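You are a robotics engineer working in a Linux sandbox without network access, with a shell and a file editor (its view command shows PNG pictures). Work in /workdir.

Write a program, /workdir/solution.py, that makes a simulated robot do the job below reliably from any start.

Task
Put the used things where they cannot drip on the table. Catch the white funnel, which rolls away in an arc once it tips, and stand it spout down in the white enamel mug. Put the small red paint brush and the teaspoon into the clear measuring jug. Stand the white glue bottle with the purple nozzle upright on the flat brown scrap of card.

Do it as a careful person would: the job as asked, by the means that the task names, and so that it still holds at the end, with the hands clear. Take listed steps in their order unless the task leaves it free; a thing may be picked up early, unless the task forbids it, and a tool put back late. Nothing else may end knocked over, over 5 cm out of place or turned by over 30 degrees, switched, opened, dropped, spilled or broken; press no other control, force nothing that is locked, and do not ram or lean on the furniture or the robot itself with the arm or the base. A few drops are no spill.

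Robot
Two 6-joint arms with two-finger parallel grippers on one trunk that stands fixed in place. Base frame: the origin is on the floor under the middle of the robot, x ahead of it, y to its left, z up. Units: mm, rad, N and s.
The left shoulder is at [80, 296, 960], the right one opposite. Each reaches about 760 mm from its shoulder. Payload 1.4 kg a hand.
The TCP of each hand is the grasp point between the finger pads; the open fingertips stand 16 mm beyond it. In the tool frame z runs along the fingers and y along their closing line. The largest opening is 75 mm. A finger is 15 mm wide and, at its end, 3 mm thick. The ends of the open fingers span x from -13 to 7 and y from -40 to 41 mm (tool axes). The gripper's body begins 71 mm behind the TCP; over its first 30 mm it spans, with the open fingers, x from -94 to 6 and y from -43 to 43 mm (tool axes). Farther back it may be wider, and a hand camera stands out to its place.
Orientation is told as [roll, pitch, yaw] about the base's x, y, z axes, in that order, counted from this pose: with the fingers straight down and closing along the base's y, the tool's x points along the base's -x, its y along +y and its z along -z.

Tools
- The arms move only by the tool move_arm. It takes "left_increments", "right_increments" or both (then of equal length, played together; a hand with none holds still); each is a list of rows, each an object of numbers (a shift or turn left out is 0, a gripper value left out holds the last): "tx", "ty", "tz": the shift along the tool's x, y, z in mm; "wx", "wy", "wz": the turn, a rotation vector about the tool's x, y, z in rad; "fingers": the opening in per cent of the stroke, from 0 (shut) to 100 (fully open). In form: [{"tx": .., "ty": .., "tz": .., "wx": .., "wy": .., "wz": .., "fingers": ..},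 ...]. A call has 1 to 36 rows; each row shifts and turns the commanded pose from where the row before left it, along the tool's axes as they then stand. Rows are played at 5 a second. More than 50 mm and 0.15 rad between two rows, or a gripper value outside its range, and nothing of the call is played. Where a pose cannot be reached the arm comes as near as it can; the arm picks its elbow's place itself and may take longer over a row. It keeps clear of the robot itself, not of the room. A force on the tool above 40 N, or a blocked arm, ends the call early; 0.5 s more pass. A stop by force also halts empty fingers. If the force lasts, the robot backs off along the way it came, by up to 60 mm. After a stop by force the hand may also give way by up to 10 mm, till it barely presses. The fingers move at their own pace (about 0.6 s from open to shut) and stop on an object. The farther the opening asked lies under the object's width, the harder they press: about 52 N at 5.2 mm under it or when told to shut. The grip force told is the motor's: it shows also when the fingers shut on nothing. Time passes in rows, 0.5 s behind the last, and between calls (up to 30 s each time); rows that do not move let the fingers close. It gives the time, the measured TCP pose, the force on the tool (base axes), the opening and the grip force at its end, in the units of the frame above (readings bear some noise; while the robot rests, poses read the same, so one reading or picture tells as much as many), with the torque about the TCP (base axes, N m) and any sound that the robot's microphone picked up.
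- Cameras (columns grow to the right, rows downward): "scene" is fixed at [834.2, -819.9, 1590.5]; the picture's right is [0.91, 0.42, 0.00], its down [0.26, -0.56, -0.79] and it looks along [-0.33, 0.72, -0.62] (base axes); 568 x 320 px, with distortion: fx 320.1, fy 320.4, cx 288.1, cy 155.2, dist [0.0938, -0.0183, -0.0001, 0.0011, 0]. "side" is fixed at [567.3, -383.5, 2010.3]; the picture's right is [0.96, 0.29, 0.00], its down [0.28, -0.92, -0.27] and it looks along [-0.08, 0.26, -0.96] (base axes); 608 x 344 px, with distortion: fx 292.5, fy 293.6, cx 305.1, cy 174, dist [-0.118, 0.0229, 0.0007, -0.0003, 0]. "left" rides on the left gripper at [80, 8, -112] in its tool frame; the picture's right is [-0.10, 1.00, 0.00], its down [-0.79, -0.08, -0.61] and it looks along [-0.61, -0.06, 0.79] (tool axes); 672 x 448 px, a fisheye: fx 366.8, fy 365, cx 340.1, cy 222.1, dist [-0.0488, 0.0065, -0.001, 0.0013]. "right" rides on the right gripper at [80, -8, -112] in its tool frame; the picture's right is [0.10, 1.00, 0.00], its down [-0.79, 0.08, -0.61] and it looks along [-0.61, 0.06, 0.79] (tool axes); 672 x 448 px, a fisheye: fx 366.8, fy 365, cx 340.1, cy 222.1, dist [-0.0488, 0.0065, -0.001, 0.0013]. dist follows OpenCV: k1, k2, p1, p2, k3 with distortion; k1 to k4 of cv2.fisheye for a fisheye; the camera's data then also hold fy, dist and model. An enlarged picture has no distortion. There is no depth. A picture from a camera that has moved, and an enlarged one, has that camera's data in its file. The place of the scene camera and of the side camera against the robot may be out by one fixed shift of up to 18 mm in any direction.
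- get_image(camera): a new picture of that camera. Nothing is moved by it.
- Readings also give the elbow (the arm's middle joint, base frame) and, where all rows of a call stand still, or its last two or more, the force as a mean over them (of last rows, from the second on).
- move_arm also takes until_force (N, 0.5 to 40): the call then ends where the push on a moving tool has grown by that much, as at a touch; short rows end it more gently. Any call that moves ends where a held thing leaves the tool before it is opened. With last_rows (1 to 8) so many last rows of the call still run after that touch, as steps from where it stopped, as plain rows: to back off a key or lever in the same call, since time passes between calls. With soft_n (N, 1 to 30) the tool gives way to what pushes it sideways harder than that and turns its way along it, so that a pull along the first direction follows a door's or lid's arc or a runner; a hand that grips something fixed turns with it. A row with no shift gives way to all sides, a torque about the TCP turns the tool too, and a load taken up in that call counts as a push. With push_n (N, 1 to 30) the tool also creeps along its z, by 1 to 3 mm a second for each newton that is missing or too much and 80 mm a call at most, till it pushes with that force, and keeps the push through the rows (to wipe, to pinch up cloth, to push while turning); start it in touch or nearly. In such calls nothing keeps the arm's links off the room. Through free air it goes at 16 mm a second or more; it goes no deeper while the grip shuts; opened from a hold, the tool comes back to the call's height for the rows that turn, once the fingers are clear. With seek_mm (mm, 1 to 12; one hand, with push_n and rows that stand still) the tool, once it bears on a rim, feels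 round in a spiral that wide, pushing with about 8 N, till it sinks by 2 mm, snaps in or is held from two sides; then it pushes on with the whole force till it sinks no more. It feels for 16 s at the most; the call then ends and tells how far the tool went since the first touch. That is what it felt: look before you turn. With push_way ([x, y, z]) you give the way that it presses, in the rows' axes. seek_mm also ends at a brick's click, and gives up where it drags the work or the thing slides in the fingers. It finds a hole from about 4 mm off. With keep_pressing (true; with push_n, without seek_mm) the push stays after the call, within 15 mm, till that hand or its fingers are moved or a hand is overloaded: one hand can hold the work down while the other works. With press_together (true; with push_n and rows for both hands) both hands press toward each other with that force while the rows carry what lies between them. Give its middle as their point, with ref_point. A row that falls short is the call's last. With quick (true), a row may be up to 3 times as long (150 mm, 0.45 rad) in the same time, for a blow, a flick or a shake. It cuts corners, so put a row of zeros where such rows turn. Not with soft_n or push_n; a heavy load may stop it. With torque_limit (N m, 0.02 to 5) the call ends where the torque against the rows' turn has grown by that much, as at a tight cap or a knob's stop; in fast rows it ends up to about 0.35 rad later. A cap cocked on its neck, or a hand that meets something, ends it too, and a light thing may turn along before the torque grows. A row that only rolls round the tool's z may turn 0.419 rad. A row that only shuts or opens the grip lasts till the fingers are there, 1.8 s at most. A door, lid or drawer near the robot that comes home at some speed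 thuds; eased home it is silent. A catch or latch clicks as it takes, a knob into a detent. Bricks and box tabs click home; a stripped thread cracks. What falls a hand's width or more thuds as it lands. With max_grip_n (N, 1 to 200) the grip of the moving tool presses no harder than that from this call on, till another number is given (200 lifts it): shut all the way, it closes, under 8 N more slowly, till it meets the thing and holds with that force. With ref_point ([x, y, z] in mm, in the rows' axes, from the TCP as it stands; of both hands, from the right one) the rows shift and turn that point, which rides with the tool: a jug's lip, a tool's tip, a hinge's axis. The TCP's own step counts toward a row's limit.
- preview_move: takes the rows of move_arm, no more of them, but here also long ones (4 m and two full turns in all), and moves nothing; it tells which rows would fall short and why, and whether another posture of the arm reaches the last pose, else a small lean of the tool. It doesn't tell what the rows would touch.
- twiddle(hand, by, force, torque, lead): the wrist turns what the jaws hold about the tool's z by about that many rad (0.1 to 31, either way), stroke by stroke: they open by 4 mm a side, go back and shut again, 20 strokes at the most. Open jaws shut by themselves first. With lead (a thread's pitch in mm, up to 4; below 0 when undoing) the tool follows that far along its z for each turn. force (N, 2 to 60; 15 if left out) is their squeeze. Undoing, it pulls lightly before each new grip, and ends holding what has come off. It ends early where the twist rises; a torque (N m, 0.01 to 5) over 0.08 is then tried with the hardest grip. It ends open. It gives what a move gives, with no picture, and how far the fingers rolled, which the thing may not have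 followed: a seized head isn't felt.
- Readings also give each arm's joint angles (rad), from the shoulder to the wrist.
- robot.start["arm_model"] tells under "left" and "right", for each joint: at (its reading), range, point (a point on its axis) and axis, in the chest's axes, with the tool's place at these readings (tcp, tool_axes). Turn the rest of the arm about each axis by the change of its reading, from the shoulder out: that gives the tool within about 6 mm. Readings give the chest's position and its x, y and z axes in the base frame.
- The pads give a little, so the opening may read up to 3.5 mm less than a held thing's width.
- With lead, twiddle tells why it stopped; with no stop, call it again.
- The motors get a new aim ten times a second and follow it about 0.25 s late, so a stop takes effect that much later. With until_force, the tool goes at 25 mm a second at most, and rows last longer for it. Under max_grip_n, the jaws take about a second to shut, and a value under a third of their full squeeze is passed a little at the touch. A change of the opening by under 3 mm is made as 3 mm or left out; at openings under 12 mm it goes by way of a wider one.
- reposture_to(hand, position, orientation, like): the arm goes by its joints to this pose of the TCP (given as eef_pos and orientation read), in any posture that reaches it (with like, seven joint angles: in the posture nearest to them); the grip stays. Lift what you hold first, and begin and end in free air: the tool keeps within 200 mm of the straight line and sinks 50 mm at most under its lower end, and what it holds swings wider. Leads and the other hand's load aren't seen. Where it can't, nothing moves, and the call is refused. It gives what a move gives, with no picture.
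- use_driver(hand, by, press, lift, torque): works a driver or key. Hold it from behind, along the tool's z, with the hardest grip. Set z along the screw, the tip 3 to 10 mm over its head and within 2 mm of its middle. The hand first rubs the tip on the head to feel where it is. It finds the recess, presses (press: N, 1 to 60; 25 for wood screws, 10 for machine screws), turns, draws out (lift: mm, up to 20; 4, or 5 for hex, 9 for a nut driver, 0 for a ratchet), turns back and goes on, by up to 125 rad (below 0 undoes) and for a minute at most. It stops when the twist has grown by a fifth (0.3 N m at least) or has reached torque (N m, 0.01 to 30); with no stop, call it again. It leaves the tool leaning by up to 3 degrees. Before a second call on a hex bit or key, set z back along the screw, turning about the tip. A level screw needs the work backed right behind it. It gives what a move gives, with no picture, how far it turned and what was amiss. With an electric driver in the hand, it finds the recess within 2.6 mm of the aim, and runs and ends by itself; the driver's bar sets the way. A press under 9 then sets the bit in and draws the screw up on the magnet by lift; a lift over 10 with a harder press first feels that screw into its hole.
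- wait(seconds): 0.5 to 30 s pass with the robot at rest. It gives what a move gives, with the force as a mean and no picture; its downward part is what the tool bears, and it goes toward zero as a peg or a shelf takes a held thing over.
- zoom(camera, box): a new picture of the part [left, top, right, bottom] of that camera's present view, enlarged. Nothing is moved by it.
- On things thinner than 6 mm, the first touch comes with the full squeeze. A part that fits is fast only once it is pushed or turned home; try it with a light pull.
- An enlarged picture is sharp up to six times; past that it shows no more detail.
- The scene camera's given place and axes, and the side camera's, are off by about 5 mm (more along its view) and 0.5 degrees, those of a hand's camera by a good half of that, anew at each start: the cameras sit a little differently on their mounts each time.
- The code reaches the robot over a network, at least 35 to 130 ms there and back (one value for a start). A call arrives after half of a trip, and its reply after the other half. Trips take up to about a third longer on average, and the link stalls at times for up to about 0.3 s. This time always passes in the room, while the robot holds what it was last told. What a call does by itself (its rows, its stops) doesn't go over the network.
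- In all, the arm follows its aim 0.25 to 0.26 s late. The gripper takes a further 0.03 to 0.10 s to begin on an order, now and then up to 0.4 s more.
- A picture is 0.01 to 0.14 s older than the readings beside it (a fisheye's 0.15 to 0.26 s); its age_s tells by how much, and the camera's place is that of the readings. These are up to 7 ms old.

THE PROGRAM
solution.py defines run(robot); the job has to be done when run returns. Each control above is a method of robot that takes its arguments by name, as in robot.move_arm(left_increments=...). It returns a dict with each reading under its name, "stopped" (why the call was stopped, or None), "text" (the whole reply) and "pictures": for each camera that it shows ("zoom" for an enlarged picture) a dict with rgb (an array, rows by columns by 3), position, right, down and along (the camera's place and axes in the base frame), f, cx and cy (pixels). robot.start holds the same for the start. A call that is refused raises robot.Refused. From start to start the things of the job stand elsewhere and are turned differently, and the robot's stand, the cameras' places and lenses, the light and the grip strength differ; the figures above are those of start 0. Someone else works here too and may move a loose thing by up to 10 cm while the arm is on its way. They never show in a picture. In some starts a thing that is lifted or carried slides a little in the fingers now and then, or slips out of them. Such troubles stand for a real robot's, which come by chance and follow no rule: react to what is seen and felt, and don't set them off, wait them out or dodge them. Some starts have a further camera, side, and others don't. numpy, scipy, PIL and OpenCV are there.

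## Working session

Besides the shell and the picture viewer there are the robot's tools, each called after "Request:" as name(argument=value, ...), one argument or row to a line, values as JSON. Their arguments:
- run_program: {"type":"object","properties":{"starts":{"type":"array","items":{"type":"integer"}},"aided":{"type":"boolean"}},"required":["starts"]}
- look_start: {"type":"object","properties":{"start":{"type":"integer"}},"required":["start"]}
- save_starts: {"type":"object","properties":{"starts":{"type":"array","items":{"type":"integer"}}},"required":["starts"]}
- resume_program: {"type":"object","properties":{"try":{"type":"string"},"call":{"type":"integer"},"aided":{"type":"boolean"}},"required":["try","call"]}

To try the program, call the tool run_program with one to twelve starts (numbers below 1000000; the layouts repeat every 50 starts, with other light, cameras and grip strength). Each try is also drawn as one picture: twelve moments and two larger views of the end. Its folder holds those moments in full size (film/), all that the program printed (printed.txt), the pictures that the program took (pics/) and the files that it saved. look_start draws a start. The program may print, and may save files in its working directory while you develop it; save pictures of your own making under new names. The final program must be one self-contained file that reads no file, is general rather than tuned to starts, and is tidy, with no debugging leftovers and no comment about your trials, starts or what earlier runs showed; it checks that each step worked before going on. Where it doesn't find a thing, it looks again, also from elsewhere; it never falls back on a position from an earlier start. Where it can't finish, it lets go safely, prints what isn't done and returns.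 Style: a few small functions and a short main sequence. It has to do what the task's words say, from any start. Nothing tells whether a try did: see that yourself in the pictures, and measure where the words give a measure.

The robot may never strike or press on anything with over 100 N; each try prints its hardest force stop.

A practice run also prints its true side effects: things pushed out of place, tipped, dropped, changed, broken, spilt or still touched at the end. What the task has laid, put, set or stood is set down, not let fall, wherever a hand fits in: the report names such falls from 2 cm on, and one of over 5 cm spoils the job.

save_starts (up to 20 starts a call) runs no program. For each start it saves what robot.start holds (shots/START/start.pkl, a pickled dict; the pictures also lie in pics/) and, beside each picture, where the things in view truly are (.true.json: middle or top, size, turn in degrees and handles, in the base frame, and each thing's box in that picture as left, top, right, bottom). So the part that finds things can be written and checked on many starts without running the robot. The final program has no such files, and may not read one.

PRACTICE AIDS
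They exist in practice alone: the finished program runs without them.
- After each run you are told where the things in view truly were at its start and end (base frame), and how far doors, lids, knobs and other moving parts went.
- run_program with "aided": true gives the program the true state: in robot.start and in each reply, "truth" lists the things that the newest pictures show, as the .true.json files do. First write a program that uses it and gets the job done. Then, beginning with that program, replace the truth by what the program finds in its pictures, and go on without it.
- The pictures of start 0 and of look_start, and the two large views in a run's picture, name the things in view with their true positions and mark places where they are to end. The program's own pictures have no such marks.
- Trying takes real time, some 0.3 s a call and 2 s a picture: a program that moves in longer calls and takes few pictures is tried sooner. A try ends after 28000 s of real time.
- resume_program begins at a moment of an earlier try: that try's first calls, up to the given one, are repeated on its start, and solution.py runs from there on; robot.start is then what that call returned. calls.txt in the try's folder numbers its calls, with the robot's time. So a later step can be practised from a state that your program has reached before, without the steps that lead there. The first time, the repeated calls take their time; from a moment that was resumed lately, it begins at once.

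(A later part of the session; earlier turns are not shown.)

View /tmp/a.png

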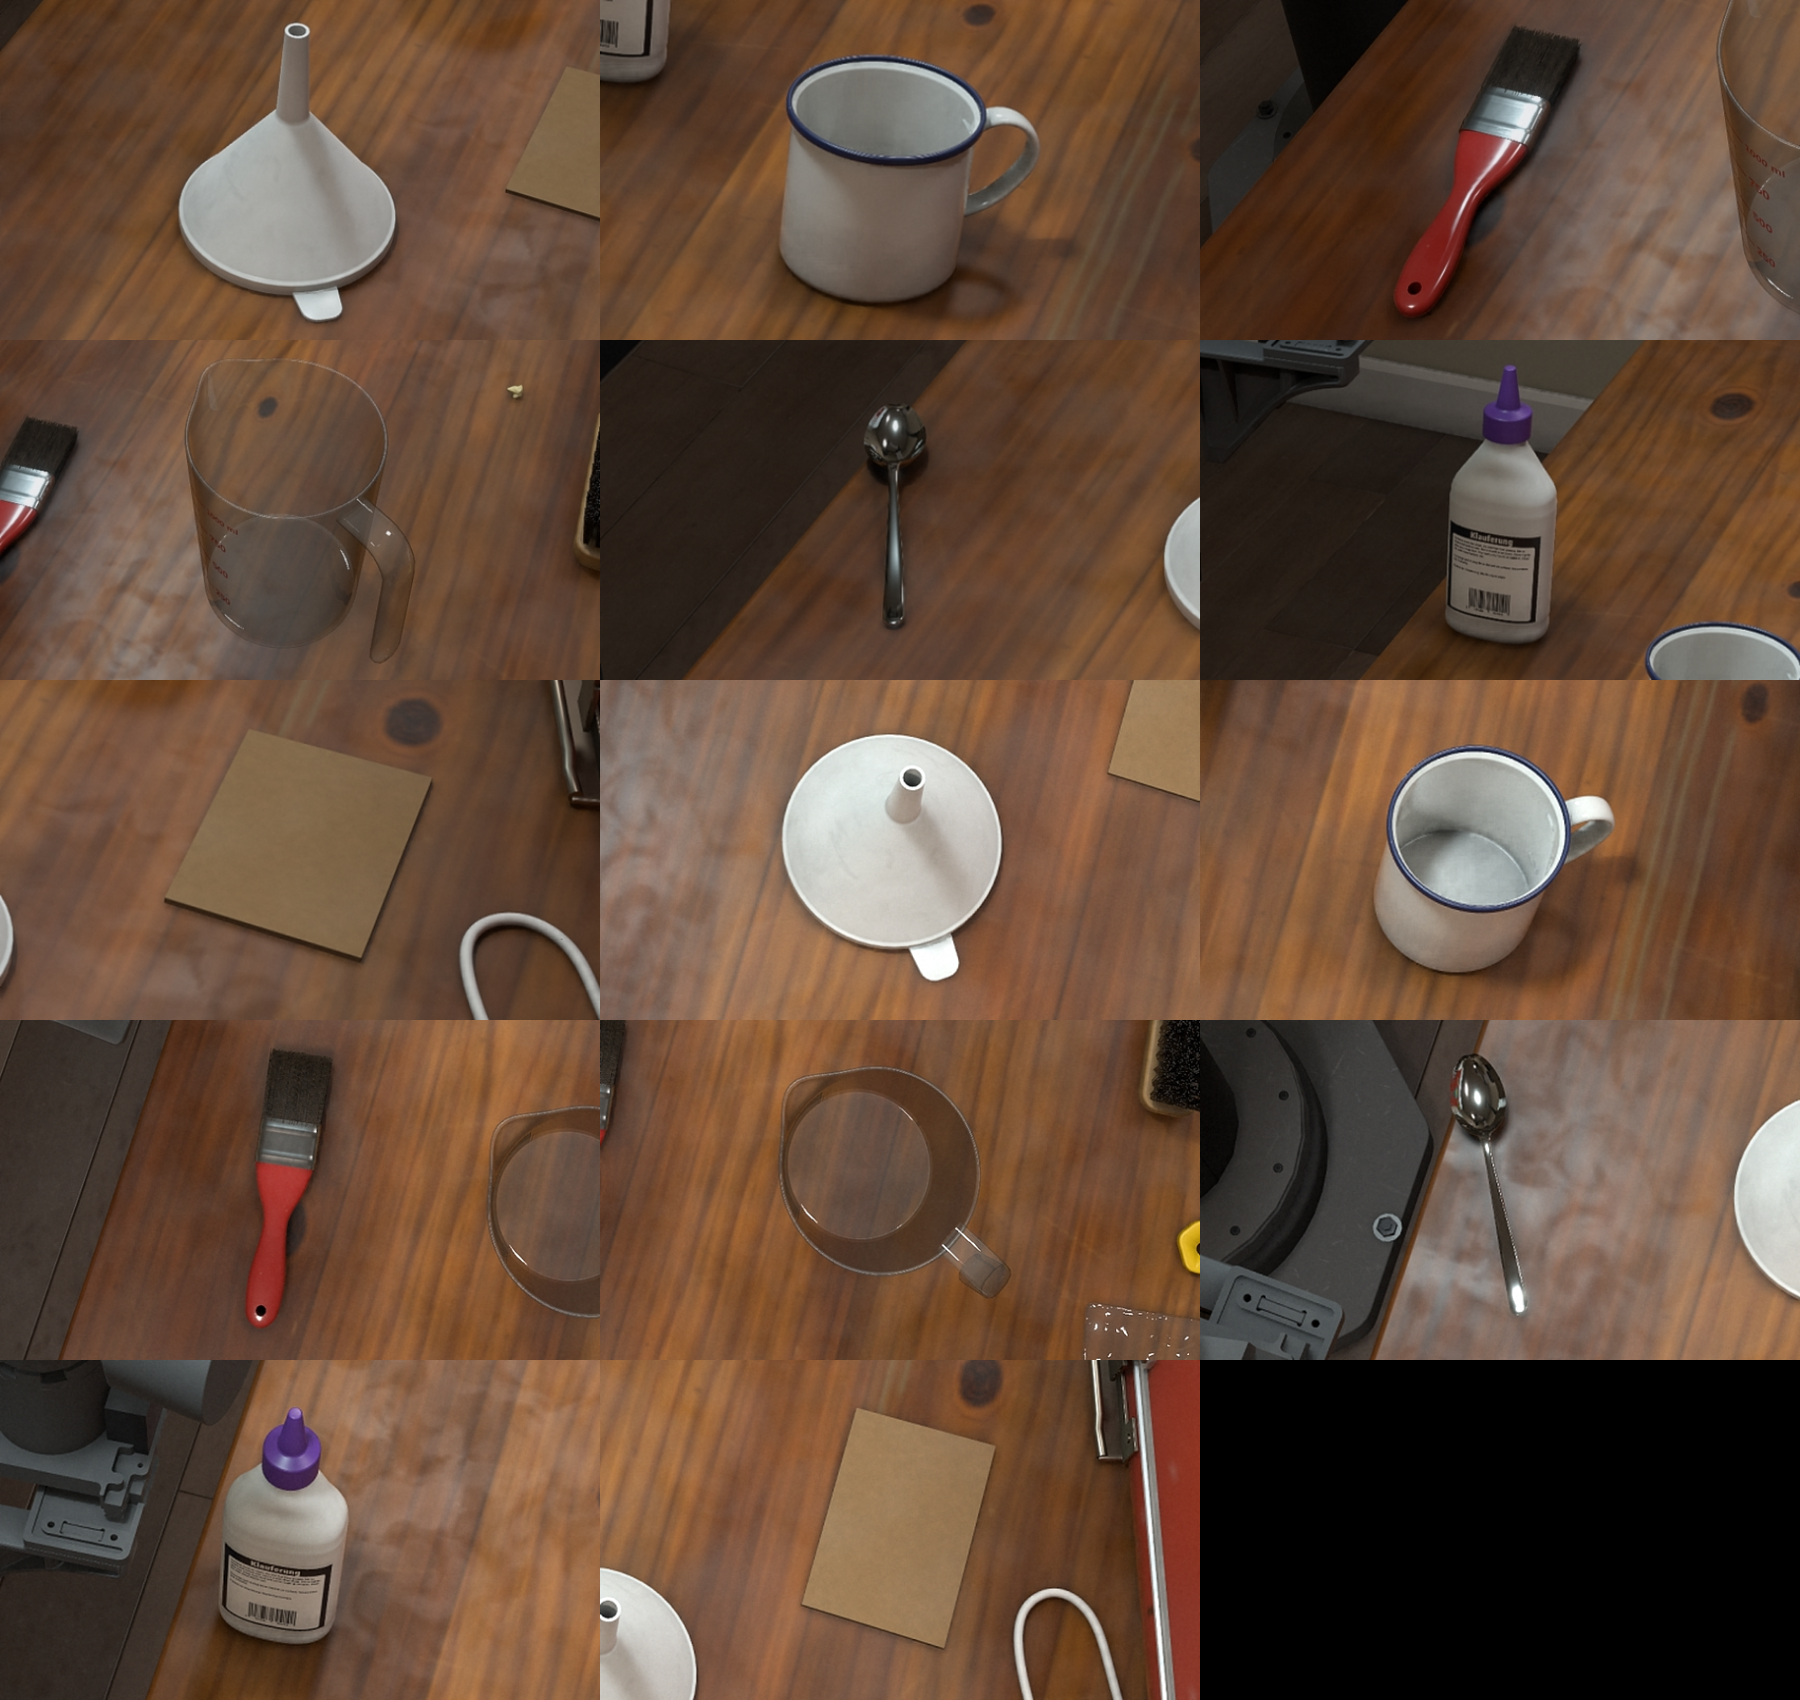

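```bash
cd /workdir; cat > dev/kin.py <<'E'
import numpy as np
from scipy.spatial.transform import Rotation as Rot
SIDE={'left':1,'right':-1}
DOWN=np.diag([-1.,1,-1])
LO=np.array([-2.5,-1.536,0.035,-1.536,-1.536,-2.059]); HI=np.array([2.5,2.059,3.054,1.536,1.536,2.059])
def rot(v): return Rot.from_rotvec(v).as_matrix()
def rx(a): return rot([a,0,0])
def ry(a): return rot([0,a,0])
def rz(a): return rot([0,0,a])
def rv(R): return Rot.from_matrix(R).as_rotvec()
def joints(r,h):
    q=np.delete(r[h+'_joint angles'],2); s=SIDE[h]
    return np.array([-s*q[0],q[1],q[2],q[3],s*(q[4]-np.pi/2),-s*q[5]])
def raw(a,h):
    s=SIDE[h]
    return [float(x) for x in (-s*a[0],a[1],0,a[2],a[3],s*a[4]+np.pi/2,-s*a[5])]
def pose(r,h):
    return np.array(r[h+'_eef_pos']),Rot.from_euler('xyz',r[h+'_orientation']).as_matrix()@DOWN
def euler(R): return Rot.from_matrix(R@DOWN).as_euler('xyz')
def chain(a,h):
    Z=rz(a[0]); u=lambda t:Z@[np.sin(t),0,np.cos(t)]
    sh=np.array([60,300*SIDE[h],960.])+Z@[20,0,0]
    el=sh+264*u(a[1]); j4=el+252.24*u(a[1]+a[2]-0.2402); p=a[1]+a[2]+a[3]
    w=j4+74*u(p)
    R=Z@ry(p)@rx(-a[4])@rz(a[5])
    return sh,el,j4,w,w+R@[44,0,166.5],R
def fk(a,h): return chain(a,h)[4:]
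def ik(p,R,h):
    w=p-R@[44,0,166.5]-[60,300*SIDE[h],960.]
    a1=np.arctan2(w[1],w[0]); L=rz(-a1)@R
    a5=np.arcsin(np.clip(L[1,2],-1,1)); pit=np.arctan2(L[0,2],L[2,2])%(2*np.pi)
    if pit>1.6*np.pi: pit-=2*np.pi
    a6=np.arctan2(L[1,0],L[1,1])
    r=np.hypot(w[0],w[1])-20-74*np.sin(pit); z=w[2]-74*np.cos(pit)
    c=(r*r+z*z-264**2-252.24**2)/(2*264*252.24)
    if abs(c)>1: return None
    e=np.arccos(c); a2=np.arctan2(r,z)-np.arctan2(252.24*np.sin(e),264+252.24*c)
    return np.array([a1,a2,e+0.2402,pit-a2-e-0.2402,a5,a6])
def margin(a):
    if a is None: return -9
    return min((a-LO).min(),(HI-a).min(),a[2]-0.2402)
def aim(az,tilt,roll=0):
    "tool axes: fingers tilted from straight down toward azimuth az"
    return rz(az)@ry(-tilt)@DOWN@rz(roll)
def rows_between(poses):
    out=[]
    for (p0,R0),(p1,R1) in zip(poses,poses[1:]):
        t=R0.T@(p1-p0); w=rv(R0.T@R1)
        out.append(dict(zip(('tx','ty','tz','wx','wy','wz'),map(float,[*t,*w]))))
    return out
def jpath(a0,a1,h,mm=35,rad=0.11):
    n=1
    while True:
        P=[fk(a0+(a1-a0)*i/n,h) for i in range(n+1)]
        if all(np.linalg.norm(q[0]-p[0])<=mm and np.linalg.norm(rv(p[1].T@q[1]))<=rad for p,q in zip(P,P[1:])): return P
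        n+=1
E
cat > /tmp/t.py <<'E'
import sys; sys.path.insert(0,'/workdir/dev')
from kin import *
import pickle
np.set_printoptions(precision=3,suppress=True)
for s in (0,1,8,42,5):
    d=pickle.load(open(f'/workdir/shots/{s}/start.pkl','rb'))
    for h in SIDE:
        a=joints(d,h); p,R=pose(d,h); p2,R2=fk(a,h)
        print(s,h,p2-p,rv(R.T@R2),ik(p,R,h)-a, a)
E
python3 /tmp/t.py
cat > solution.py <<'E'
import sys; sys.path.insert(0,'/workdir/dev')
from kin import *
import pickle
np.set_printoptions(precision=3,suppress=True,linewidth=200)
def run(robot):
    r=robot.start; cmd={}
    def rep(tag,r,h,tgt):
        p,R=pose(r,h); a=joints(r,h)
        print(tag,h,r['t'],'dp',(p-tgt[0]).round(1),'dR',np.degrees(rv(R@tgt[1].T)).round(1),'da',np.degrees(a-ik(*tgt,h)).round(1),'fk',(fk(a,h)[0]-p).round(1),'F',r[h+'_force'],r['stopped'],[k for k in r if 'reach' in k])
    h='right'
    a0=joints(r,h)
    a1=ik(np.array([330,-300,1100.]),aim(0,0.5),h)
    P=jpath(a0,a1,h); r=robot.move_arm(right_increments=rows_between(P)); rep('up',r,h,P[-1])
    a2=ik(np.array([680,-300,1150.]),aim(0,1.3),h)
    P=jpath(a1,a2,h); r=robot.move_arm(right_increments=rows_between(P)); rep('out',r,h,P[-1]); T=P[-1]
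    for i in range(3):
        r=robot.move_arm(right_increments=[dict(tx=0)]); rep('zero',r,h,T)
    for i in range(3):
        r=robot.move_arm(right_increments=[dict(tx=-20)]); rep('  +',r,h,(T[0]-20*T[1][:,0],T[1]))
        r=robot.move_arm(right_increments=[dict(tx=20)]); rep('  -',r,h,T)
    for i in range(8):
        r=robot.move_arm(right_increments=[dict(ty=2)]); T=(T[0]+2*T[1][:,1],T[1]); rep('y2',r,h,T)
    for i in range(8):
        r=robot.move_arm(right_increments=[dict(tx=-2)]); T=(T[0]-2*T[1][:,0],T[1]); rep('x2',r,h,T)
    r=robot.wait(seconds=3); rep('wait',r,h,T)
    for tgt in [(np.array([500,-200,1150.]),aim(0.4,1.0,0.5)),(np.array([680,-300,1150.]),aim(0,1.3)),(np.array([400,-300,1100.]),aim(0,0.6,-1.5))]:
        r=robot.reposture_to(hand=h,position=tgt[0].tolist(),orientation=euler(tgt[1]).tolist(),like=raw(ik(*tgt,h),h)); rep('repost',r,h,tgt)
        r=robot.move_arm(right_increments=[dict(tx=0)]); rep('zero',r,h,tgt)
        r=robot.move_arm(right_increments=[dict(tx=-20)]); r=robot.move_arm(right_increments=[dict(tx=20)]); rep('updown',r,h,tgt)
    print(r['text'])
    r=robot.move_arm(right_increments=[dict(fingers=0)]); print(r['text'])
    r=robot.move_arm(right_increments=[dict(fingers=50)]); print(r['right_grip_width'])
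    r=robot.move_arm(right_increments=[dict(fingers=20)]); print(r['right_grip_width'])
E
```

```text
0 left [-0.192  0.005 -0.587] [-0.     0.001  0.   ] [ 0.    -0.002 -0.001  0.001  0.     0.   ] [-0.19   0.133  2.072  0.937  0.005 -0.192]
0 right [-0.271 -0.302 -0.274] [0.    0.    0.002] [ 0.001  0.    -0.002  0.001  0.    -0.001] [-0.007  0.138  2.065  0.934  0.007 -0.007]
1 left [-0.325 -0.301 -0.444] [-0.     0.001  0.   ] [ 0.001 -0.001 -0.001  0.001 -0.     0.001] [0.005 0.131 2.051 0.972 0.005 0.005]
1 right [0.109 0.166 0.045] [ 0.    -0.001 -0.   ] [-0.001  0.     0.     0.     0.    -0.001] [-0.003  0.138  2.066  0.941  0.007 -0.003]
8 left [-0.337 -0.077 -0.233] [-0.001  0.002 -0.   ] [ 0.001  0.001 -0.002  0.001 -0.002  0.001] [0.632 0.023 1.585 1.529 0.009 0.627]
8 right [-0.024  0.012 -0.181] [ 0.002 -0.001 -0.   ] [-0.001  0.    -0.001  0.001  0.002 -0.001] [ 0.     0.14   2.066  0.948  0.007 -0.005]
42 left [-0.18  -0.089 -0.307] [ 0.001  0.    -0.   ] [-0.001  0.    -0.002  0.     0.001 -0.001] [0.632 0.024 1.585 1.529 0.007 0.625]
42 right [-0.287 -0.233 -0.095] [0.001 0.    0.002] [ 0.     0.001 -0.001  0.     0.001 -0.002] [ 0.     0.138  2.068  0.944  0.005 -0.003]
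5 left [-0.246 -0.181 -0.2  ] [-0.  0. -0.] [ 0.001  0.    -0.001  0.001 -0.     0.001] [0.269 0.126 2.079 0.935 0.007 0.281]
5 right [-0.247  0.028 -0.409] [ 0.     0.001 -0.   ] [-0.    -0.001 -0.001  0.     0.    -0.   ] [-0.003  0.14   2.065  0.932 -0.007 -0.003]
```

Request:
run_program(
  starts=[0],
)

```text
start 0: the program ran to its end; ended at 45 s after 43 calls; force stops 0; side effects: none; picture: runs/007_start0/film.png
truly, at the start (base frame, mm): funnel middle [595.0, -95.0, 942.0], turned -54.0 degrees; enamel mug middle [624.0, 219.0, 920.0], turned 32.0 degrees; paint brush middle [488.0, -423.0, 887.0], turned 99.0 degrees; measuring jug middle [689.0, -387.0, 952.0], turned -26.0 degrees; teaspoon middle [414.0, -131.0, 887.0], turned 118.0 degrees; glue bottle middle [436.0, 322.0, 967.0], turned -177.0 degrees; scrap card middle [729.0, 40.0, 881.0], turned -90.0 degrees; sanding block middle [480.0, -700.0, 895.0], turned -90.0 degrees
truly, at the end (base frame, mm): funnel middle [595.0, -95.0, 942.0], turned -54.0 degrees; enamel mug middle [624.0, 219.0, 920.0], turned 32.0 degrees; paint brush middle [488.0, -423.0, 887.0], turned 99.0 degrees; measuring jug middle [689.0, -387.0, 952.0], turned -26.0 degrees; teaspoon middle [414.0, -131.0, 887.0], turned 118.0 degrees; glue bottle middle [436.0, 322.0, 967.0], turned -177.0 degrees; scrap card middle [729.0, 40.0, 881.0], turned -90.0 degrees
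8 -0.2  0.5  0.1 -0.4] fk [ 0.2  0.4 -0.4] F [6.2, 0.1, 3.7] None []
repost right 34.9 dp [-2.1  3.4  0.5] dR [0.6 0.3 0.3] da [ 0.2 -0.3  0.3  0.4  0.3  0.5] fk [ 0.  -0.4 -0.5] F [-11.9, 0.1, -5.5] None []
zero right 35.8 dp [-1.8  1.4  2. ] dR [ 0.3 -0.   0.1] da [ 0.1 -0.3  0.2  0.2  0.1  0.3] fk [ 0.1  0.4 -0.5] F [-4.8, -0.3, -1.5] None []
updown right 37.5 dp [  2.6   0.6 -12.9] dR [ 0.3  1.9 -0. ] da [ 0.   1.4 -0.9  1.3  0.1  0.3] fk [ 0.1 -0.1 -0. ] F [14.3, 0.7, 5.2] None []
repost right 38.8 dp [0.2 1.1 1.6] dR [ 0.5  0.1 -0.2] da [ 0.   0.2 -0.7  0.4  0.4  0.5] fk [-0.   0.1 -0.2] F [1.9, 0.4, 2.8] None []
zero right 39.7 dp [0.3 1.  1.5] dR [ 0.6  0.1 -0.2] da [ 0.   0.2 -0.7  0.4  0.4  0.5] fk [-0.2  0.2 -0.1] F [0.9, -0.5, 1.1] None []
updown right 41.3 dp [ 0.1  2.1 -0.9] dR [ 0.   0.3 -0.4] da [ 0.5  0.4 -0.3  0.2 -0.5  0.8] fk [ 0.2 -0.4 -0.1] F [3.2, 2.4, 3.6] None []
t: 41.3
left_eef_pos: [299.0, 246.5, 884.8]
left_orientation: [0.005, -0.002, 0.002]
left_force: [-0.6, 0.4, -0.4]
left_ft_torque: [0.01, -0.01, -0.04]
left_grip_width: 75.0
left_grasp_force: 0.0
left_joint angles: [0.19, 0.131, 0.0, 2.072, 0.937, 1.576, 0.192]
left_elbow: [113.8, 289.9, 1222.0]
right_eef_pos: [400.1, -297.9, 1099.1]
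right_orientation: [-0.594, -0.04, 1.506]
right_force: [3.2, 2.4, 3.6]
right_ft_torque: [-0.01, 0.02, -0.06]
right_grip_width: 75.0
right_grasp_force: 0.2
right_joint angles: [0.183, -0.175, 0.0, 1.662, 1.068, 1.677, -1.342]
right_elbow: [34.9, -305.0, 1220.0]
right joints allow a turn about the tool's z of: [3.665, -0.698]
chest position: [-0.0, 0.0, 960.0]
chest axes: [[1.0, 0.0, 0.0], [0.0, 1.0, 0.0], [0.0, 0.0, 1.0]]
t: 42.6
left_eef_pos: [299.0, 246.5, 884.8]
left_orientation: [0.005, -0.002, 0.002]
left_force: [-0.2, -0.4, -0.1]
left_mean force: [0.35, 0.09, -0.32]
left_ft_torque: [0.03, 0.0, 0.0]
left_grip_width: 75.0
left_grasp_force: 0.0
left_joint angles: [0.19, 0.133, 0.0, 2.072, 0.937, 1.576, 0.192]
left_elbow: [113.8, 289.9, 1222.0]
right_eef_pos: [399.6, -298.1, 1099.5]
right_orientation: [-0.595, -0.042, 1.51]
right_force: [1.4, 0.5, 1.3]
right_mean force: [1.84, 1.09, 1.7]
right_ft_torque: [0.02, 0.0, -0.03]
right_grip_width: 0.0
right_grasp_force: 39.7
right_joint angles: [0.182, -0.18, 0.0, 1.665, 1.068, 1.672, -1.346]
right_elbow: [33.1, -305.0, 1220.0]
right joints allow a turn about the tool's z of: [3.665, -0.698]
chest position: [-0.0, 0.0, 960.0]
chest axes: [[1.0, 0.0, 0.0], [0.0, 1.0, 0.0], [0.0, 0.0, 1.0]]
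38.1
15.0
```

```bash
cd /workdir; head -36 runs/007_start0/printed.txt | cut -c1-170
```

```text
up right 2.0 dp [ 1.3 -1.  -3. ] dR [-0.1  0.5 -0.1] da [-0.2  0.5  0.3 -0.2 -0.  -0.2] fk [ 0.1  0.  -0.2] F [-0.3, 0.1, -1.8] None []
out right 5.3 dp [-1.2 -1.3  4.3] dR [-0.2 -0.2 -0.1] da [-0.1 -0.2 -0.5  0.4 -0.1 -0.2] fk [ 0.2 -0.4  0.3] F [6.3, 0.1, 5.3] None []
zero right 6.1 dp [-0.9 -1.3  4.5] dR [-0.2 -0.4 -0.1] da [-0.1 -0.2 -0.5  0.3 -0.1 -0.2] fk [-0.  -0.4 -0.1] F [1.4, -0.8, 2.8] None []
zero right 6.9 dp [-0.9 -1.2  4.4] dR [-0.2 -0.3 -0.1] da [-0.1 -0.2 -0.5  0.3 -0.1 -0.2] fk [-0.  -0.5 -0. ] F [0.9, -0.2, 1.6] None []
zero right 7.8 dp [-0.9 -1.2  4.3] dR [-0.2 -0.3 -0.1] da [-0.1 -0.2 -0.5  0.3 -0.1 -0.2] fk [-0.  -0.5  0.1] F [0.5, 0.3, 2.8] None []
  + right 8.6 dp [-0.4 -1.1  5.4] dR [-0.2 -0.7 -0. ] da [-0.1 -0.2 -0.2 -0.3 -0.  -0.2] fk [ 0.3 -0.3 -0.5] F [-11.6, -1.0, -6.9] None []
  - right 9.5 dp [  4.1  -0.7 -14. ] dR [-0.2  1.8 -0. ] da [-0.1  1.7 -0.9  1.  -0.1 -0.2] fk [ 0.1 -1.  -0.4] F [12.8, -0.4, 5.0] None []
  + right 10.3 dp [-1.5 -0.8 12.2] dR [-0.2 -1.7 -0. ] da [-0.1 -0.7 -0.3 -0.6 -0.  -0.2] fk [ 0.1 -0.6 -0.1] F [-11.9, -0.5, -6.8] None []
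  - right 11.2 dp [  3.7  -0.9 -16. ] dR [-0.2  2.  -0. ] da [-0.1  1.6 -0.5  0.9 -0.1 -0.2] fk [ 0.  -0.8  0. ] F [13.2, 0.4, 4.7] None []
  + right 12.0 dp [-2.2 -0.4 13.1] dR [-0.2 -1.7  0. ] da [ 0.  -0.9 -0.2 -0.6 -0.1 -0.2] fk [ 0.1 -0.1  0.4] F [-9.0, -0.9, -4.7] None []
  - right 12.8 dp [  3.9   0.3 -14.8] dR [-0.2  1.8  0. ] da [ 0.1  1.8 -1.   1.2 -0.1 -0.2] fk [ 0.4  0.4 -0.5] F [12.4, 0.3, 3.5] None []
y2 right 13.7 dp [  2.6  -0.2 -10.4] dR [-0.2  1.5  0.1] da [-0.1  1.3 -0.9  1.   0.1 -0.2] fk [ 0.3 -0.4 -0.2] F [12.2, -1.0, 5.5] None []
y2 right 14.5 dp [ 2.4 -0.1 -8.8] dR [-0.2  1.2  0.2] da [-0.1  1.  -0.5  0.7  0.3 -0.2] fk [-0.1 -0.2 -0.5] F [7.3, -0.1, 3.6] None []
y2 right 15.4 dp [ 2.5 -1.1 -8.5] dR [-0.2  1.1  0.2] da [-0.2  1.  -0.5  0.6  0.3 -0.3] fk [-0.   0.  -0.4] F [7.5, 0.0, 3.0] None []
y2 right 16.2 dp [ 2.3 -1.  -8.8] dR [-0.3  1.1  0.2] da [-0.2  1.  -0.5  0.6  0.4 -0.4] fk [ 0.2 -0.1 -0.1] F [5.6, -0.5, 1.9] None []
y2 right 17.1 dp [ 2.5 -1.5 -8.3] dR [-0.3  1.1  0.2] da [-0.2  1.  -0.5  0.6  0.4 -0.4] fk [-0.1 -0.4 -0.6] F [4.7, -0.8, 2.4] None []
y2 right 17.9 dp [ 2.3 -0.9 -8.7] dR [-0.3  1.1  0.3] da [-0.1  1.  -0.5  0.6  0.3 -0.4] fk [ 0.1  0.  -0.2] F [1.7, -0.8, 0.9] None []
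y2 right 18.8 dp [ 2.3 -1.8 -8.4] dR [-0.4  1.   0.2] da [-0.2  1.  -0.4  0.5  0.4 -0.5] fk [ 0.2  0.3 -0.5] F [9.0, -0.1, 4.5] None []
y2 right 19.6 dp [ 2.2 -0.6 -8.6] dR [-0.4  1.   0.2] da [-0.2  0.9 -0.3  0.4  0.3 -0.4] fk [ 0.3 -0.7 -0.3] F [1.3, -0.6, -0.5] None []
x2 right 20.4 dp [ 1.7 -0.2 -8.6] dR [-0.4  0.9  0.3] da [-0.1  0.6  0.4 -0.1  0.3 -0.4] fk [ 0.2  0.1 -0.3] F [-1.7, 0.1, -2.8] None []
x2 right 21.3 dp [ 0.9 -0.7 -4.5] dR [-0.4  0.3  0.2] da [-0.   0.2  0.5 -0.4  0.3 -0.4] fk [ 0.3  0.6 -0.1] F [-3.2, -1.1, -2.6] None []
x2 right 22.1 dp [-0.8 -0.3  5.7] dR [-0.3 -0.6  0.2] da [-0.  -0.3 -0.4  0.   0.3 -0.4] fk [-0.   0.2 -0. ] F [1.5, -0.2, 0.1] None []
x2 right 23.0 dp [-1.  -0.4  5.3] dR [-0.3 -0.5  0.2] da [-0.  -0.3 -0.3  0.   0.2 -0.4] fk [ 0.2  0.3 -0.1] F [-7.4, -1.6, -4.7] None []
x2 right 23.8 dp [-1.6 -0.5  5.4] dR [-0.3 -0.6  0.2] da [-0.  -0.5  0.  -0.2  0.2 -0.4] fk [ 0.3  0.4 -0.1] F [-7.9, -1.2, -5.2] None []
x2 right 24.7 dp [-0.5 -0.4  4.2] dR [-0.3 -0.6  0.2] da [-0.2 -0.3  0.  -0.4  0.2 -0.4] fk [ 0.1 -0.9  0.4] F [-7.8, -0.8, -4.6] None []
x2 right 25.5 dp [-1.1 -0.4  4.2] dR [-0.3 -0.6  0.2] da [-0.  -0.5  0.3 -0.4  0.2 -0.4] fk [0.  0.3 0.4] F [-6.3, -0.5, -4.3] None []
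x2 right 26.4 dp [-1.2 -0.6  5.4] dR [-0.3 -0.7  0.2] da [-0.2 -0.5  0.  -0.3  0.2 -0.4] fk [ 0.1 -0.7  0.4] F [-7.7, 0.0, -4.8] None []
wait right 30.0 dp [-1.2 -0.6  5.6] dR [-0.3 -0.7  0.3] da [-0.2 -0.3 -0.1 -0.3  0.2 -0.4] fk [ 0.5 -0.7 -0.1] F [-7.0, -0.5, -3.8] None []
repost right 31.2 dp [ 2.5 -1.1  4.1] dR [-0.3 -0.9 -0.2] da [ 0.   0.1 -0.6 -0.4 -0.5 -0.2] fk [0.4 0.2 0.1] F [4.0, -0.6, 4.2] None []
zero right 32.1 dp [ 2.1 -0.9  1.5] dR [-0.4 -0.6 -0.2] da [ 0.   0.1 -0.2 -0.4 -0.5 -0.2] fk [ 0.3 -0.  -0.2] F [0.2, 0.0, 1.4] None []
updown right 33.8 dp [ 2.  -3.3 -5.9] dR [-0.4  0.9 -0.2] da [-0.4  0.8 -0.2  0.5  0.1 -0.4] fk [ 0.2  0.4 -0.4] F [6.2, 0.1, 3.7] None []
repost right 34.9 dp [-2.1  3.4  0.5] dR [0.6 0.3 0.3] da [ 0.2 -0.3  0.3  0.4  0.3  0.5] fk [ 0.  -0.4 -0.5] F [-11.9, 0.1, -5.5] None []
zero right 35.8 dp [-1.8  1.4  2. ] dR [ 0.3 -0.   0.1] da [ 0.1 -0.3  0.2  0.2  0.1  0.3] fk [ 0.1  0.4 -0.5] F [-4.8, -0.3, -1.5] None []
updown right 37.5 dp [  2.6   0.6 -12.9] dR [ 0.3  1.9 -0. ] da [ 0.   1.4 -0.9  1.3  0.1  0.3] fk [ 0.1 -0.1 -0. ] F [14.3, 0.7, 5.2] None []
repost right 38.8 dp [0.2 1.1 1.6] dR [ 0.5  0.1 -0.2] da [ 0.   0.2 -0.7  0.4  0.4  0.5] fk [-0.   0.1 -0.2] F [1.9, 0.4, 2.8] None []
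zero right 39.7 dp [0.3 1.  1.5] dR [ 0.6  0.1 -0.2] da [ 0.   0.2 -0.7  0.4  0.4  0.5] fk [-0.2  0.2 -0.1] F [0.9, -0.5, 1.1] None []
```

```bash
cd /workdir; cat >> dev/kin.py <<'E'
def ease(a0,a1,h,mm=40,rad=0.13,nmin=4):
    n=nmin
    while True:
        s=np.linspace(0,1,n+1); s=s**3*(10-15*s+6*s*s)
        P=[fk(a0+(a1-a0)*i,h) for i in s]
        if all(np.linalg.norm(q[0]-p[0])<=mm and np.linalg.norm(rv(p[1].T@q[1]))<=rad for p,q in zip(P,P[1:])): return P
        n+=1
E
cat > dev/cam.py <<'E'
import numpy as np, cv2
def axes(c): return np.array([c['right'],c['down'],c['along']],float)
def project(c,P):
    v=(np.asarray(P,float)-c['position'])@axes(c).T
    z=np.maximum(v[...,2],1e-6); x=v[...,0]/z; y=v[...,1]/z; r2=x*x+y*y
    m=c.get('model')
    if m=='fisheye':
        k=c['dist']; r=np.sqrt(r2)+1e-12; t=np.arctan(r); t2=t*t
        s=t*(1+t2*(k[0]+t2*(k[1]+t2*(k[2]+t2*k[3]))))/r; x,y=x*s,y*s
    elif m=='radial':
        k=c['dist']; r2=np.minimum(r2,2.2); s=1+r2*(k[0]+r2*(k[1]+r2*k[4]))
        x,y=x*s+2*k[2]*x*y+k[3]*(r2+2*x*x),y*s+k[2]*(r2+2*y*y)+2*k[3]*x*y
    return np.stack([c['cx']+c['f']*x,c['cy']+c.get('fy',c['f'])*y],-1)
def rays(c,uv):
    uv=np.asarray(uv,float); sh=uv.shape[:-1]; uv=uv.reshape(-1,1,2)
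    K=np.array([[c['f'],0,c['cx']],[0,c.get('fy',c['f']),c['cy']],[0,0,1.]])
    m=c.get('model')
    if m=='fisheye': n=cv2.fisheye.undistortPoints(uv,K,np.array(c['dist'],float))
    else: n=cv2.undistortPoints(uv,K,np.array(c['dist'],float) if m else None)
    d=np.c_[n.reshape(-1,2),np.ones(len(n))]@axes(c)
    return (d/np.linalg.norm(d,axis=1,keepdims=True)).reshape(*sh,3)
def onplane(c,uv,z):
    d=rays(c,uv); return c['position']+d*((z-c['position'][2])/d[...,2:])
X0,X1,Y0,Y1=300,900,-750,650
def ortho(c,z=880,res=1.0,box=(X0,X1,Y0,Y1)):
    xs=np.arange(box[0],box[1],res); ys=np.arange(box[2],box[3],res)
    P=np.stack([*np.meshgrid(xs,ys,indexing='ij'),np.full((len(xs),len(ys)),float(z))],-1)
    uv=project(c,P).astype(np.float32); h,w=c['rgb'].shape[:2]
    ok=(uv[...,0]>=0)&(uv[...,0]<=w-1)&(uv[...,1]>=0)&(uv[...,1]<=h-1)&((P-c['position'])@c['along']>1)
    return cv2.remap(c['rgb'],uv[...,0],uv[...,1],cv2.INTER_LINEAR)*ok[...,None].astype(np.uint8),ok
E
cat > solution.py <<'E'
import sys; sys.path.insert(0,'/workdir/dev')
from kin import *
from cam import *
import pickle
np.set_printoptions(precision=3,suppress=True,linewidth=200)
def mosaic(robot,name,k=3.5):
    c=robot.start['pictures'][name]; h,w=c['rgb'].shape[:2]
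    g=np.array([[x,y,z] for x in range(330,851,40) for y in range(-640,601,40) for z in (880,)])
    uv=project(c,g); uv=uv[(uv[:,0]>0)&(uv[:,0]<w)&(uv[:,1]>0)&(uv[:,1]<h)]
    lo=uv.min(0); size=np.array([w,h])/k; out=[]
    for cell in sorted({tuple(x) for x in ((uv-lo)//(size*.92)).astype(int)}):
        a=np.minimum(lo+np.array(cell)*size*.92-size*.04,[w,h]-size).clip(0); 
        out.append(robot.zoom(camera=name,box=[float(x) for x in (*a,*(a+size))])['pictures']['zoom'])
    return out
def run(robot):
    r=robot.start; log=dict(start=r,shots=[])
    A={h:joints(r,h) for h in SIDE}
    def go(T):
        nonlocal r
        P={h:ease(A[h],T[h],h) for h in T}; n=max(len(p) for p in P.values())
        P={h:ease(A[h],T[h],h,nmin=n-1) for h in T}
        R={h:rows_between(P[h]) for h in T}
        for i in range(0,n-1,36):
            r=robot.move_arm(**{h+'_increments':R[h][i:i+36] for h in T})
        A.update(T)
        for h in T:
            p,Rm=pose(r,h); print(h,n,'dp',(p-P[h][-1][0]).round(1),'dR',np.degrees(rv(Rm@P[h][-1][1].T)).round(1),r['stopped'],[k for k in r if 'reach' in k])
    go({h:ik(np.array([290,300*SIDE[h],1110.]),aim(0,0.5),h) for h in SIDE})
    go({h:ik(np.array([300,520*SIDE[h],1180.]),aim(0.7*SIDE[h],0.8),h) for h in SIDE})
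    log['mos']={n:mosaic(robot,n) for n in ('scene','side')}
    rng=np.random.default_rng(int(abs(r['left_eef_pos'][0]*10+robot.start['pictures']['scene']['f']*10)))
    for i in range(18):
        T={}
        for h in SIDE:
            while True:
                p=np.array([rng.uniform(330,620),SIDE[h]*rng.uniform(150,420),rng.uniform(1110,1170)])
                az=np.arctan2(p[1]-300*SIDE[h],p[0]-60)
                R=aim(az,rng.uniform(0.2,1.1),rng.uniform(-2,2) if i%3 else rng.uniform(-.3,.3))@rx(rng.uniform(-.3,.3))
                a=ik(p,R,h)
                if margin(a)<0.1: continue
                cp=p+R@[80,0,-112]; d=R@[-.61,0,.79]
                if d[2]>-0.4 or cp[2]<1120: continue
                q=cp+d*(880-cp[2])/d[2]
                if 420<q[0]<740 and -600<q[1]<500: break
            T[h]=a
        go(T); robot.wait(seconds=0.5)
        r=robot.wait(seconds=0.5)
        for h in SIDE:
            log['shots'].append((h,{k:v for k,v in r.items() if k!='pictures'},robot.get_image(camera=h)['pictures'][h]))
    pickle.dump(log,open('log.pkl','wb'))
E
```

```text
(no output)
```

Request:
run_program(
  starts=[0,10,14],
  aided=true,
)

```text
start 0: the program ran to its end; ended at 223 s after 112 calls; force stops 0; side effects: none; picture: runs/008_start0/film.png
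truly, at the start (base frame, mm): funnel middle [595.0, -95.0, 942.0], turned -54.0 degrees; enamel mug middle [624.0, 219.0, 920.0], turned 32.0 degrees; paint brush middle [488.0, -423.0, 887.0], turned 99.0 degrees; measuring jug middle [689.0, -387.0, 952.0], turned -26.0 degrees; teaspoon middle [414.0, -131.0, 887.0], turned 118.0 degrees; glue bottle middle [436.0, 322.0, 967.0], turned -177.0 degrees; scrap card middle [729.0, 40.0, 881.0], turned -90.0 degrees; sanding block middle [480.0, -700.0, 895.0], turned -90.0 degrees
truly, at the end (base frame, mm): funnel middle [595.0, -95.0, 942.0], turned -54.0 degrees; enamel mug middle [624.0, 219.0, 920.0], turned 32.0 degrees; paint brush middle [488.0, -423.0, 887.0], turned 99.0 degrees; measuring jug middle [689.0, -387.0, 952.0], turned -26.0 degrees; teaspoon middle [414.0, -131.0, 887.0], turned 118.0 degrees; glue bottle middle [436.0, 322.0, 967.0], turned -177.0 degrees; scrap card middle [729.0, 40.0, 881.0], turned -90.0 degrees
truly, parts that move: cooler latch turns from 0 (shut) to 90 (open) degrees: -0 at the start, -0 to -0 on the way, -0 at the end; tool case clasp turns from 0 (shut) to 75 (open) degrees: 0 at the start, 0 to 0 on the way, 0 at the end
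left 13 dp [ 1.8 -1.1 -3.2] dR [-0.1  0.5  0.1] None []
right 13 dp [ 2.4  0.1 -4.1] dR [-0.   0.6  0.2] None []
left 13 dp [-1.5 -2.3 -1.6] dR [-0.3  0.4 -0.1] None []
right 13 dp [-2.2  1.3 -1.8] dR [ 0.4  0.3 -0.1] None []
left 21 dp [0.6 0.5 2.9] dR [-0.5 -0.7  0.1] None []
right 21 dp [-0.4 -0.3  2.7] dR [ 0.5 -0.6 -0.3] None []
left 36 dp [-0.5 -1.2 -0.8] dR [ 0.4  0.5 -0.1] None []
right 36 dp [ 0.6  0.6 -2.7] dR [ 0.2  0.5 -0.1] None []
left 53 dp [-0.6  0.6 -1.1] dR [-0.5 -0.1  0.3] None []
right 53 dp [ 0.3  1.1 -1.1] dR [-0.3 -0.3  0.4] None []
left 20 dp [ 1.5  2.3 -0.5] dR [ 0.3 -0.6  0.4] None []
right 20 dp [-0.4 -1.1 -1. ] dR [-0.3 -0.2 -0.5] None []
left 37 dp [-2.6 -1.6  0.8] dR [-0.4 -0.   0. ] None []
right 37 dp [ 0.7  2.2 -1.7] dR [-0.3  0.4  0.6] None []
left 61 dp [-1.8 -0.7  2.8] dR [ 0.3 -0.4 -0.4] None []
right 61 dp [ 1.1  0.1 -4. ] dR [ 0.2  0.5 -0.3] None []
left 23 dp [ 2.2  2.4 -0.8] dR [ 0.6 -0.1  0.1] None []
right 23 dp [ 1.   0.3 -2.3] dR [-0.1 -0.1  0.2] None []
left 34 dp [-0.5 -1.4 -1. ] dR [ 0.4  0.5 -0.5] None []
right 34 dp [-0.2  0.5 -2.5] dR [-0.4  0.4  0.3] None []
left 54 dp [ 2.  -0.1 -3.4] dR [-0.1  0.3 -0.1] None []
right 54 dp [ 0.7  1.6 -1.7] dR [ 0.8  0.3 -0.1] None []
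left 39 dp [-0.4  0.2 -0.4] dR [-0.2 -0.1  0.4] None []
right 39 dp [-0.4  1.3 -0.6] dR [-0.5  0.2  0.6] None []
left 37 dp [-0.8  0.2 -0.4] dR [-0.   0.4  0.1] None []
right 37 dp [ 0.6 -0.7 -3.3] dR [ 0.3  0.9 -0.5] None []
left 10 dp [-0.9  1.7  0.9] dR [0.4 0.5 0.3] None []
right 10 dp [-2.1  0.3  3.2] dR [ 0.3 -0.7 -0.1] None []
left 24 dp [-0.5  0.1  0.2] dR [ 0.3 -0.4 -0.3] None []
right 24 dp [ 2.   0.5 -1. ] dR [-0.2  0.2  0.2] None []
left 24 dp [-0.5 -0.3 -1.4] dR [0.2 0.5 0.2] None []
right 24 dp [-2.7  0.2  2.3] dR [ 0.2 -0.4 -0.1] None []
left 59 dp [-1.   0.  -1.3] dR [ 0.6  0.1 -0.4] None []
right 59 dp [ 1.3  1.5 -3.7] dR [-0.3  0.6  0.6] None []
left 35 dp [-1.1  1.2 -1.2] dR [-0.2  0.   0.7] None []
right 35 dp [ 1.4  2.1 -3.1] dR [0.2 0.5 0.5] None []
left 35 dp [-1.4 -0.4 -1.5] dR [ 0.4  0.1 -0.5] None []
right 35 dp [ 0.4  0.5 -0.2] dR [ 0.1  0.3 -0.2] None []
left 53 dp [-1.8 -0.7 -0.1] dR [-0.1 -0.3 -0.2] None []
right 53 dp [-1.1  0.6 -1.6] dR [-0.4 -0.3  0.5] None []

start 10: the program ran to its end; ended at 191 s after 114 calls; force stops 0; side effects: none; picture: runs/008_start10/film.png
truly, at the start (base frame, mm): funnel middle [486.0, 3.0, 942.0], turned 49.0 degrees; enamel mug middle [613.0, 222.0, 920.0], turned 18.0 degrees; paint brush middle [454.0, -468.0, 887.0], turned -108.0 degrees; measuring jug middle [694.0, -340.0, 952.0], turned -176.0 degrees; teaspoon middle [479.0, -172.0, 887.0], turned -171.0 degrees; glue bottle middle [475.0, 204.0, 967.0], turned 129.0 degrees; scrap card middle [729.0, 40.0, 881.0], turned -90.0 degrees; sanding block middle [480.0, -700.0, 895.0], turned -90.0 degrees
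truly, at the end (base frame, mm): funnel middle [486.0, 3.0, 942.0], turned 49.0 degrees; enamel mug middle [613.0, 222.0, 920.0], turned 18.0 degrees; paint brush middle [454.0, -468.0, 887.0], turned -108.0 degrees; measuring jug middle [694.0, -340.0, 952.0], turned -176.0 degrees; teaspoon middle [479.0, -172.0, 887.0], turned -171.0 degrees; glue bottle middle [475.0, 204.0, 967.0], turned 129.0 degrees; scrap card middle [729.0, 40.0, 881.0], turned -90.0 degrees; cooler latch middle [804.0, 162.0, 944.0], turned to -0.0 degrees (shut 0.0, open 90.0)
truly, parts that move: cooler latch turns from 0 (shut) to 90 (open) degrees: -0 at the start, -0 to -0 on the way, -0 at the end; tool case clasp turns from 0 (shut) to 75 (open) degrees: 0 at the start, 0 to 0 on the way, 0 at the end; plain end carrying handle turns from 0 (shut) to 168 (open) degrees: -0 at the start, -0 to -0 on the way, -0 at the end
left 12 dp [ 1.4 -1.  -2.3] dR [-0.1  0.7 -0.2] None []
right 12 dp [ 2.3  0.4 -4.2] dR [-0.1  0.5  0.2] None []
left 13 dp [-0.5 -2.3 -2.3] dR [-0.5  0.6 -0.2] None []
right 13 dp [-0.8  2.3 -2.9] dR [ 0.4  0.5 -0.1] None []
left 23 dp [-1.2  0.3  0.3] dR [-0.3  0.1  0.2] None []
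right 23 dp [0.3 0.2 1.3] dR [ 0.3 -0.4 -0.2] None []
left 25 dp [-0.2 -0.2  0.4] dR [ 0.1 -0.1 -0.5] None []
right 25 dp [-2.7  1.3 -0.1] dR [0.3 0.5 0.3] None []
left 17 dp [-2.6 -1.9  2.2] dR [ 0.4 -0.2 -0.5] None []
right 17 dp [ 4.9 -0.3 -1.1] dR [-0.6 -0.4  0.4] None []
left 40 dp [ 1.7 -2.3 -1.3] dR [-0.4  0.4  0.4] None []
right 40 dp [ 1.6 -1.2 -1.8] dR [-0.4  0.1  0.5] None []
left 21 dp [ 0.1  0.6 -1.4] dR [-0.1  0.5  0.1] None []
right 21 dp [ 0.2 -0.9  1.2] dR [-0.3  0.2  0. ] None []
left 54 dp [-1.2 -1.5 -1.1] dR [ 0.  -0.2 -0.2] None []
right 54 dp [-0.4 -0.8  2.5] dR [ 0.5 -0.1 -0.2] None []
left 38 dp [-0.   1.7  0.4] dR [ 0.2 -0.4 -0.2] None []
right 38 dp [ 3.5 -2.1 -0.2] dR [-0.5  0.   0.6] None []
left 18 dp [-0.2 -3.2  1. ] dR [-0.4 -0.2 -0.1] None []
right 18 dp [ 0.2 -2.5 -0.9] dR [-0.2  0.5  0.1] None []
left 43 dp [0.7 1.6 0.2] dR [ 0.3  0.6 -0.3] None []
right 43 dp [-0.9 -0.6  0.9] dR [ 0.3 -0.2 -0.4] None []
left 18 dp [-0.4  2.  -0.3] dR [-0.1 -0.4 -0.2] None []
right 18 dp [ 2.6 -1.7  0.1] dR [-0.5 -0.2  0.4] None []
left 22 dp [-5.2 -0.4 -1.8] dR [ 0.1  0.6 -0.1] None []
right 22 dp [-3.9  1.4  5.1] dR [ 0.6 -0.1  0.1] None []
left 7 dp [ 0.8 -2.2 -5.2] dR [0.3 0.2 0.1] None []
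right 7 dp [ 0.6 -0.2 -2.8] dR [0.  0.3 0.3] None []
left 22 dp [ 0.1 -0.  -2.4] dR [ 0.4  0.1 -0.6] None []
right 22 dp [ 1.4  0.1 -4.2] dR [-0.8  0.3  0.6] None []
left 24 dp [-2.1 -3.   3.3] dR [-0.3 -0.  -0.4] None []
right 24 dp [-2.  -0.8  1.6] dR [ 0.6  0.2 -0.2] None []
left 52 dp [ 1.1  1.6 -3.5] dR [ 0.4  0.4 -0.2] None []
right 52 dp [ 2.1  1.6 -1.3] dR [ 0.3  0.2 -0.1] None []
left 34 dp [ 1.3  1.  -3.4] dR [-0.   0.6  0.5] None []
right 34 dp [ 0.4 -1.7 -0.2] dR [-0.4 -0.7  0.4] None []
left 34 dp [ 0.7 -0.3 -0.5] dR [ 0.3  0.4 -0.5] None []
right 34 dp [-0.4  0.5  0. ] dR [-0.3  0.5  0.6] None []
left 54 dp [-1.2  2.1 -1.7] dR [-0.4  0.3  0.1] None []
right 54 dp [-1.8 -2.4  0.1] dR [-0.1 -0.2 -0. ] None []

start 14: the program ran to its end; ended at 188 s after 112 calls; force stops 0; side effects: none; picture: runs/008_start14/film.png
truly, at the start (base frame, mm): funnel middle [593.0, -55.0, 942.0], turned -4.0 degrees; enamel mug middle [638.0, 316.0, 920.0], turned 71.0 degrees; paint brush middle [439.0, -358.0, 887.0], turned -99.0 degrees; measuring jug middle [671.0, -320.0, 952.0], turned 143.0 degrees; teaspoon middle [431.0, -66.0, 887.0], turned -171.0 degrees; glue bottle middle [502.0, 238.0, 967.0], turned -177.0 degrees; scrap card middle [729.0, 40.0, 881.0], turned -90.0 degrees; sanding block middle [480.0, -700.0, 895.0], turned -90.0 degrees
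truly, at the end (base frame, mm): funnel middle [593.0, -55.0, 942.0], turned -4.0 degrees; enamel mug middle [638.0, 316.0, 920.0], turned 71.0 degrees; paint brush middle [439.0, -358.0, 887.0], turned -99.0 degrees; measuring jug middle [671.0, -320.0, 952.0], turned 143.0 degrees; teaspoon middle [431.0, -66.0, 887.0], turned -171.0 degrees; glue bottle middle [502.0, 238.0, 967.0], turned -177.0 degrees; scrap card middle [729.0, 40.0, 881.0], turned -90.0 degrees; cooler latch middle [804.0, 162.0, 944.0], turned to -0.0 degrees (shut 0.0, open 90.0); bench brush middle [858.0, -165.0, 903.0], turned -86.0 degrees; hanging loop middle [834.0, -13.0, 883.0]; steel-belted cooler middle [981.0, 215.0, 1052.0], turned -74.0 degrees
truly, parts that move: cooler latch turns from 0 (shut) to 90 (open) degrees: -0 at the start, -0 to -0 on the way, -0 at the end
left 12 dp [ 1.4  2.  -2.6] dR [ 0.1  0.5 -0. ] None []
right 12 dp [ 2.4 -0.4 -3.8] dR [-0.   0.7  0.1] None []
left 13 dp [-1.  -2.7 -1.6] dR [-0.2  0.5 -0.1] None []
right 13 dp [-1.1  2.1 -1.8] dR [0.2 0.5 0.1] None []
left 23 dp [0.3 1.6 1.8] dR [-0.  -0.5  0.5] None []
right 23 dp [-0.6 -1.  -0.1] dR [ 0.1  0.  -0.3] None []
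left 28 dp [ 0.2 -0.2 -1.9] dR [-0.3  0.6 -0. ] None []
right 28 dp [ 0.9  1.1 -2.1] dR [-0.3  0.4  0.3] None []
left 36 dp [-0.9  3.   0.4] dR [ 0.  -0.4  0.2] None []
right 36 dp [-0.   1.2  0. ] dR [ 0.3 -0.1  0.1] None []
left 23 dp [-0.8  1.  -0.3] dR [ 0.2 -0.1 -0.6] None []
right 23 dp [1.2 1.2 0.5] dR [ 0.1 -0.1  0.6] None []
left 25 dp [-2.3 -0.9  2.7] dR [-0.4 -0.2 -0.2] None []
right 25 dp [-1.9 -3.   1.6] dR [-0.5 -0.1 -0.1] None []
left 41 dp [ 0.4  0.1 -0.5] dR [ 0.1  0.  -0.3] None []
right 41 dp [ 0.4 -2.2  2.7] dR [-0.4 -0.3  0.1] None []
left 29 dp [-2.5  2.3  0.6] dR [-0.3  0.   0.5] None []
right 29 dp [ 2.8 -2.3 -2.6] dR [-0.   0.4 -0.7] None []
left 32 dp [-3.5 -1.3  0.1] dR [ 0.2  0.2 -0.3] None []
right 32 dp [ 1.   2.3 -2.3] dR [0.5 0.7 0.2] None []
left 53 dp [-2.   2.2  4.2] dR [-0.5 -0.3  0.2] None []
right 53 dp [-0.2 -2.4 -1.6] dR [-0.5 -0.1  0.3] None []
left 27 dp [ 3.1  0.4 -2.1] dR [ 0.3 -0.2 -0.4] None []
right 27 dp [-0.5 -1.6  0.6] dR [ 0.1 -0.2 -0.4] None []
left 32 dp [-0.8  0.1 -1.1] dR [-0.2  0.6  0.2] None []
right 32 dp [ 0.2  1.1 -1.4] dR [-0.1  0.5  0.6] None []
left 9 dp [-4.   0.4  1.2] dR [-0.3  0.3 -0.2] None []
right 9 dp [-0.7  1.6  4. ] dR [ 0.  -0.1  0.2] None []
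left 37 dp [ 0.7 -0.3 -3.9] dR [ 0.4  0.4 -0.2] None []
right 37 dp [-0.5 -1.2 -0.6] dR [ 0.5 -0.  -0.3] None []
left 25 dp [-0.8 -0.4 -0.8] dR [ 0.4  0.2 -0.5] None []
right 25 dp [-1.1  3.3  1.9] dR [ 0.3 -0.2  0.4] None []
left 37 dp [-1.8 -0.5  0.7] dR [-0.4 -0.2 -0.1] None []
right 37 dp [ 2.6 -0.9 -4.9] dR [-0.3  0.3 -0. ] None []
left 16 dp [ 3.2  1.9 -0.5] dR [ 0.4 -0.2 -0.3] None []
right 16 dp [ 1.2 -1.1 -2.8] dR [-0.   0.3  0.2] None []
left 19 dp [-0.5  1.1 -0.5] dR [0.  0.3 0.1] None []
right 19 dp [ 0.2  0.5 -1.9] dR [-0.1  0.3  0.1] None []
left 11 dp [-4.6 -1.7  1.5] dR [-0.5 -0.2 -0.3] None []
right 11 dp [-4.6  1.4  0.7] dR [0.5 0.  0.3] None []
```

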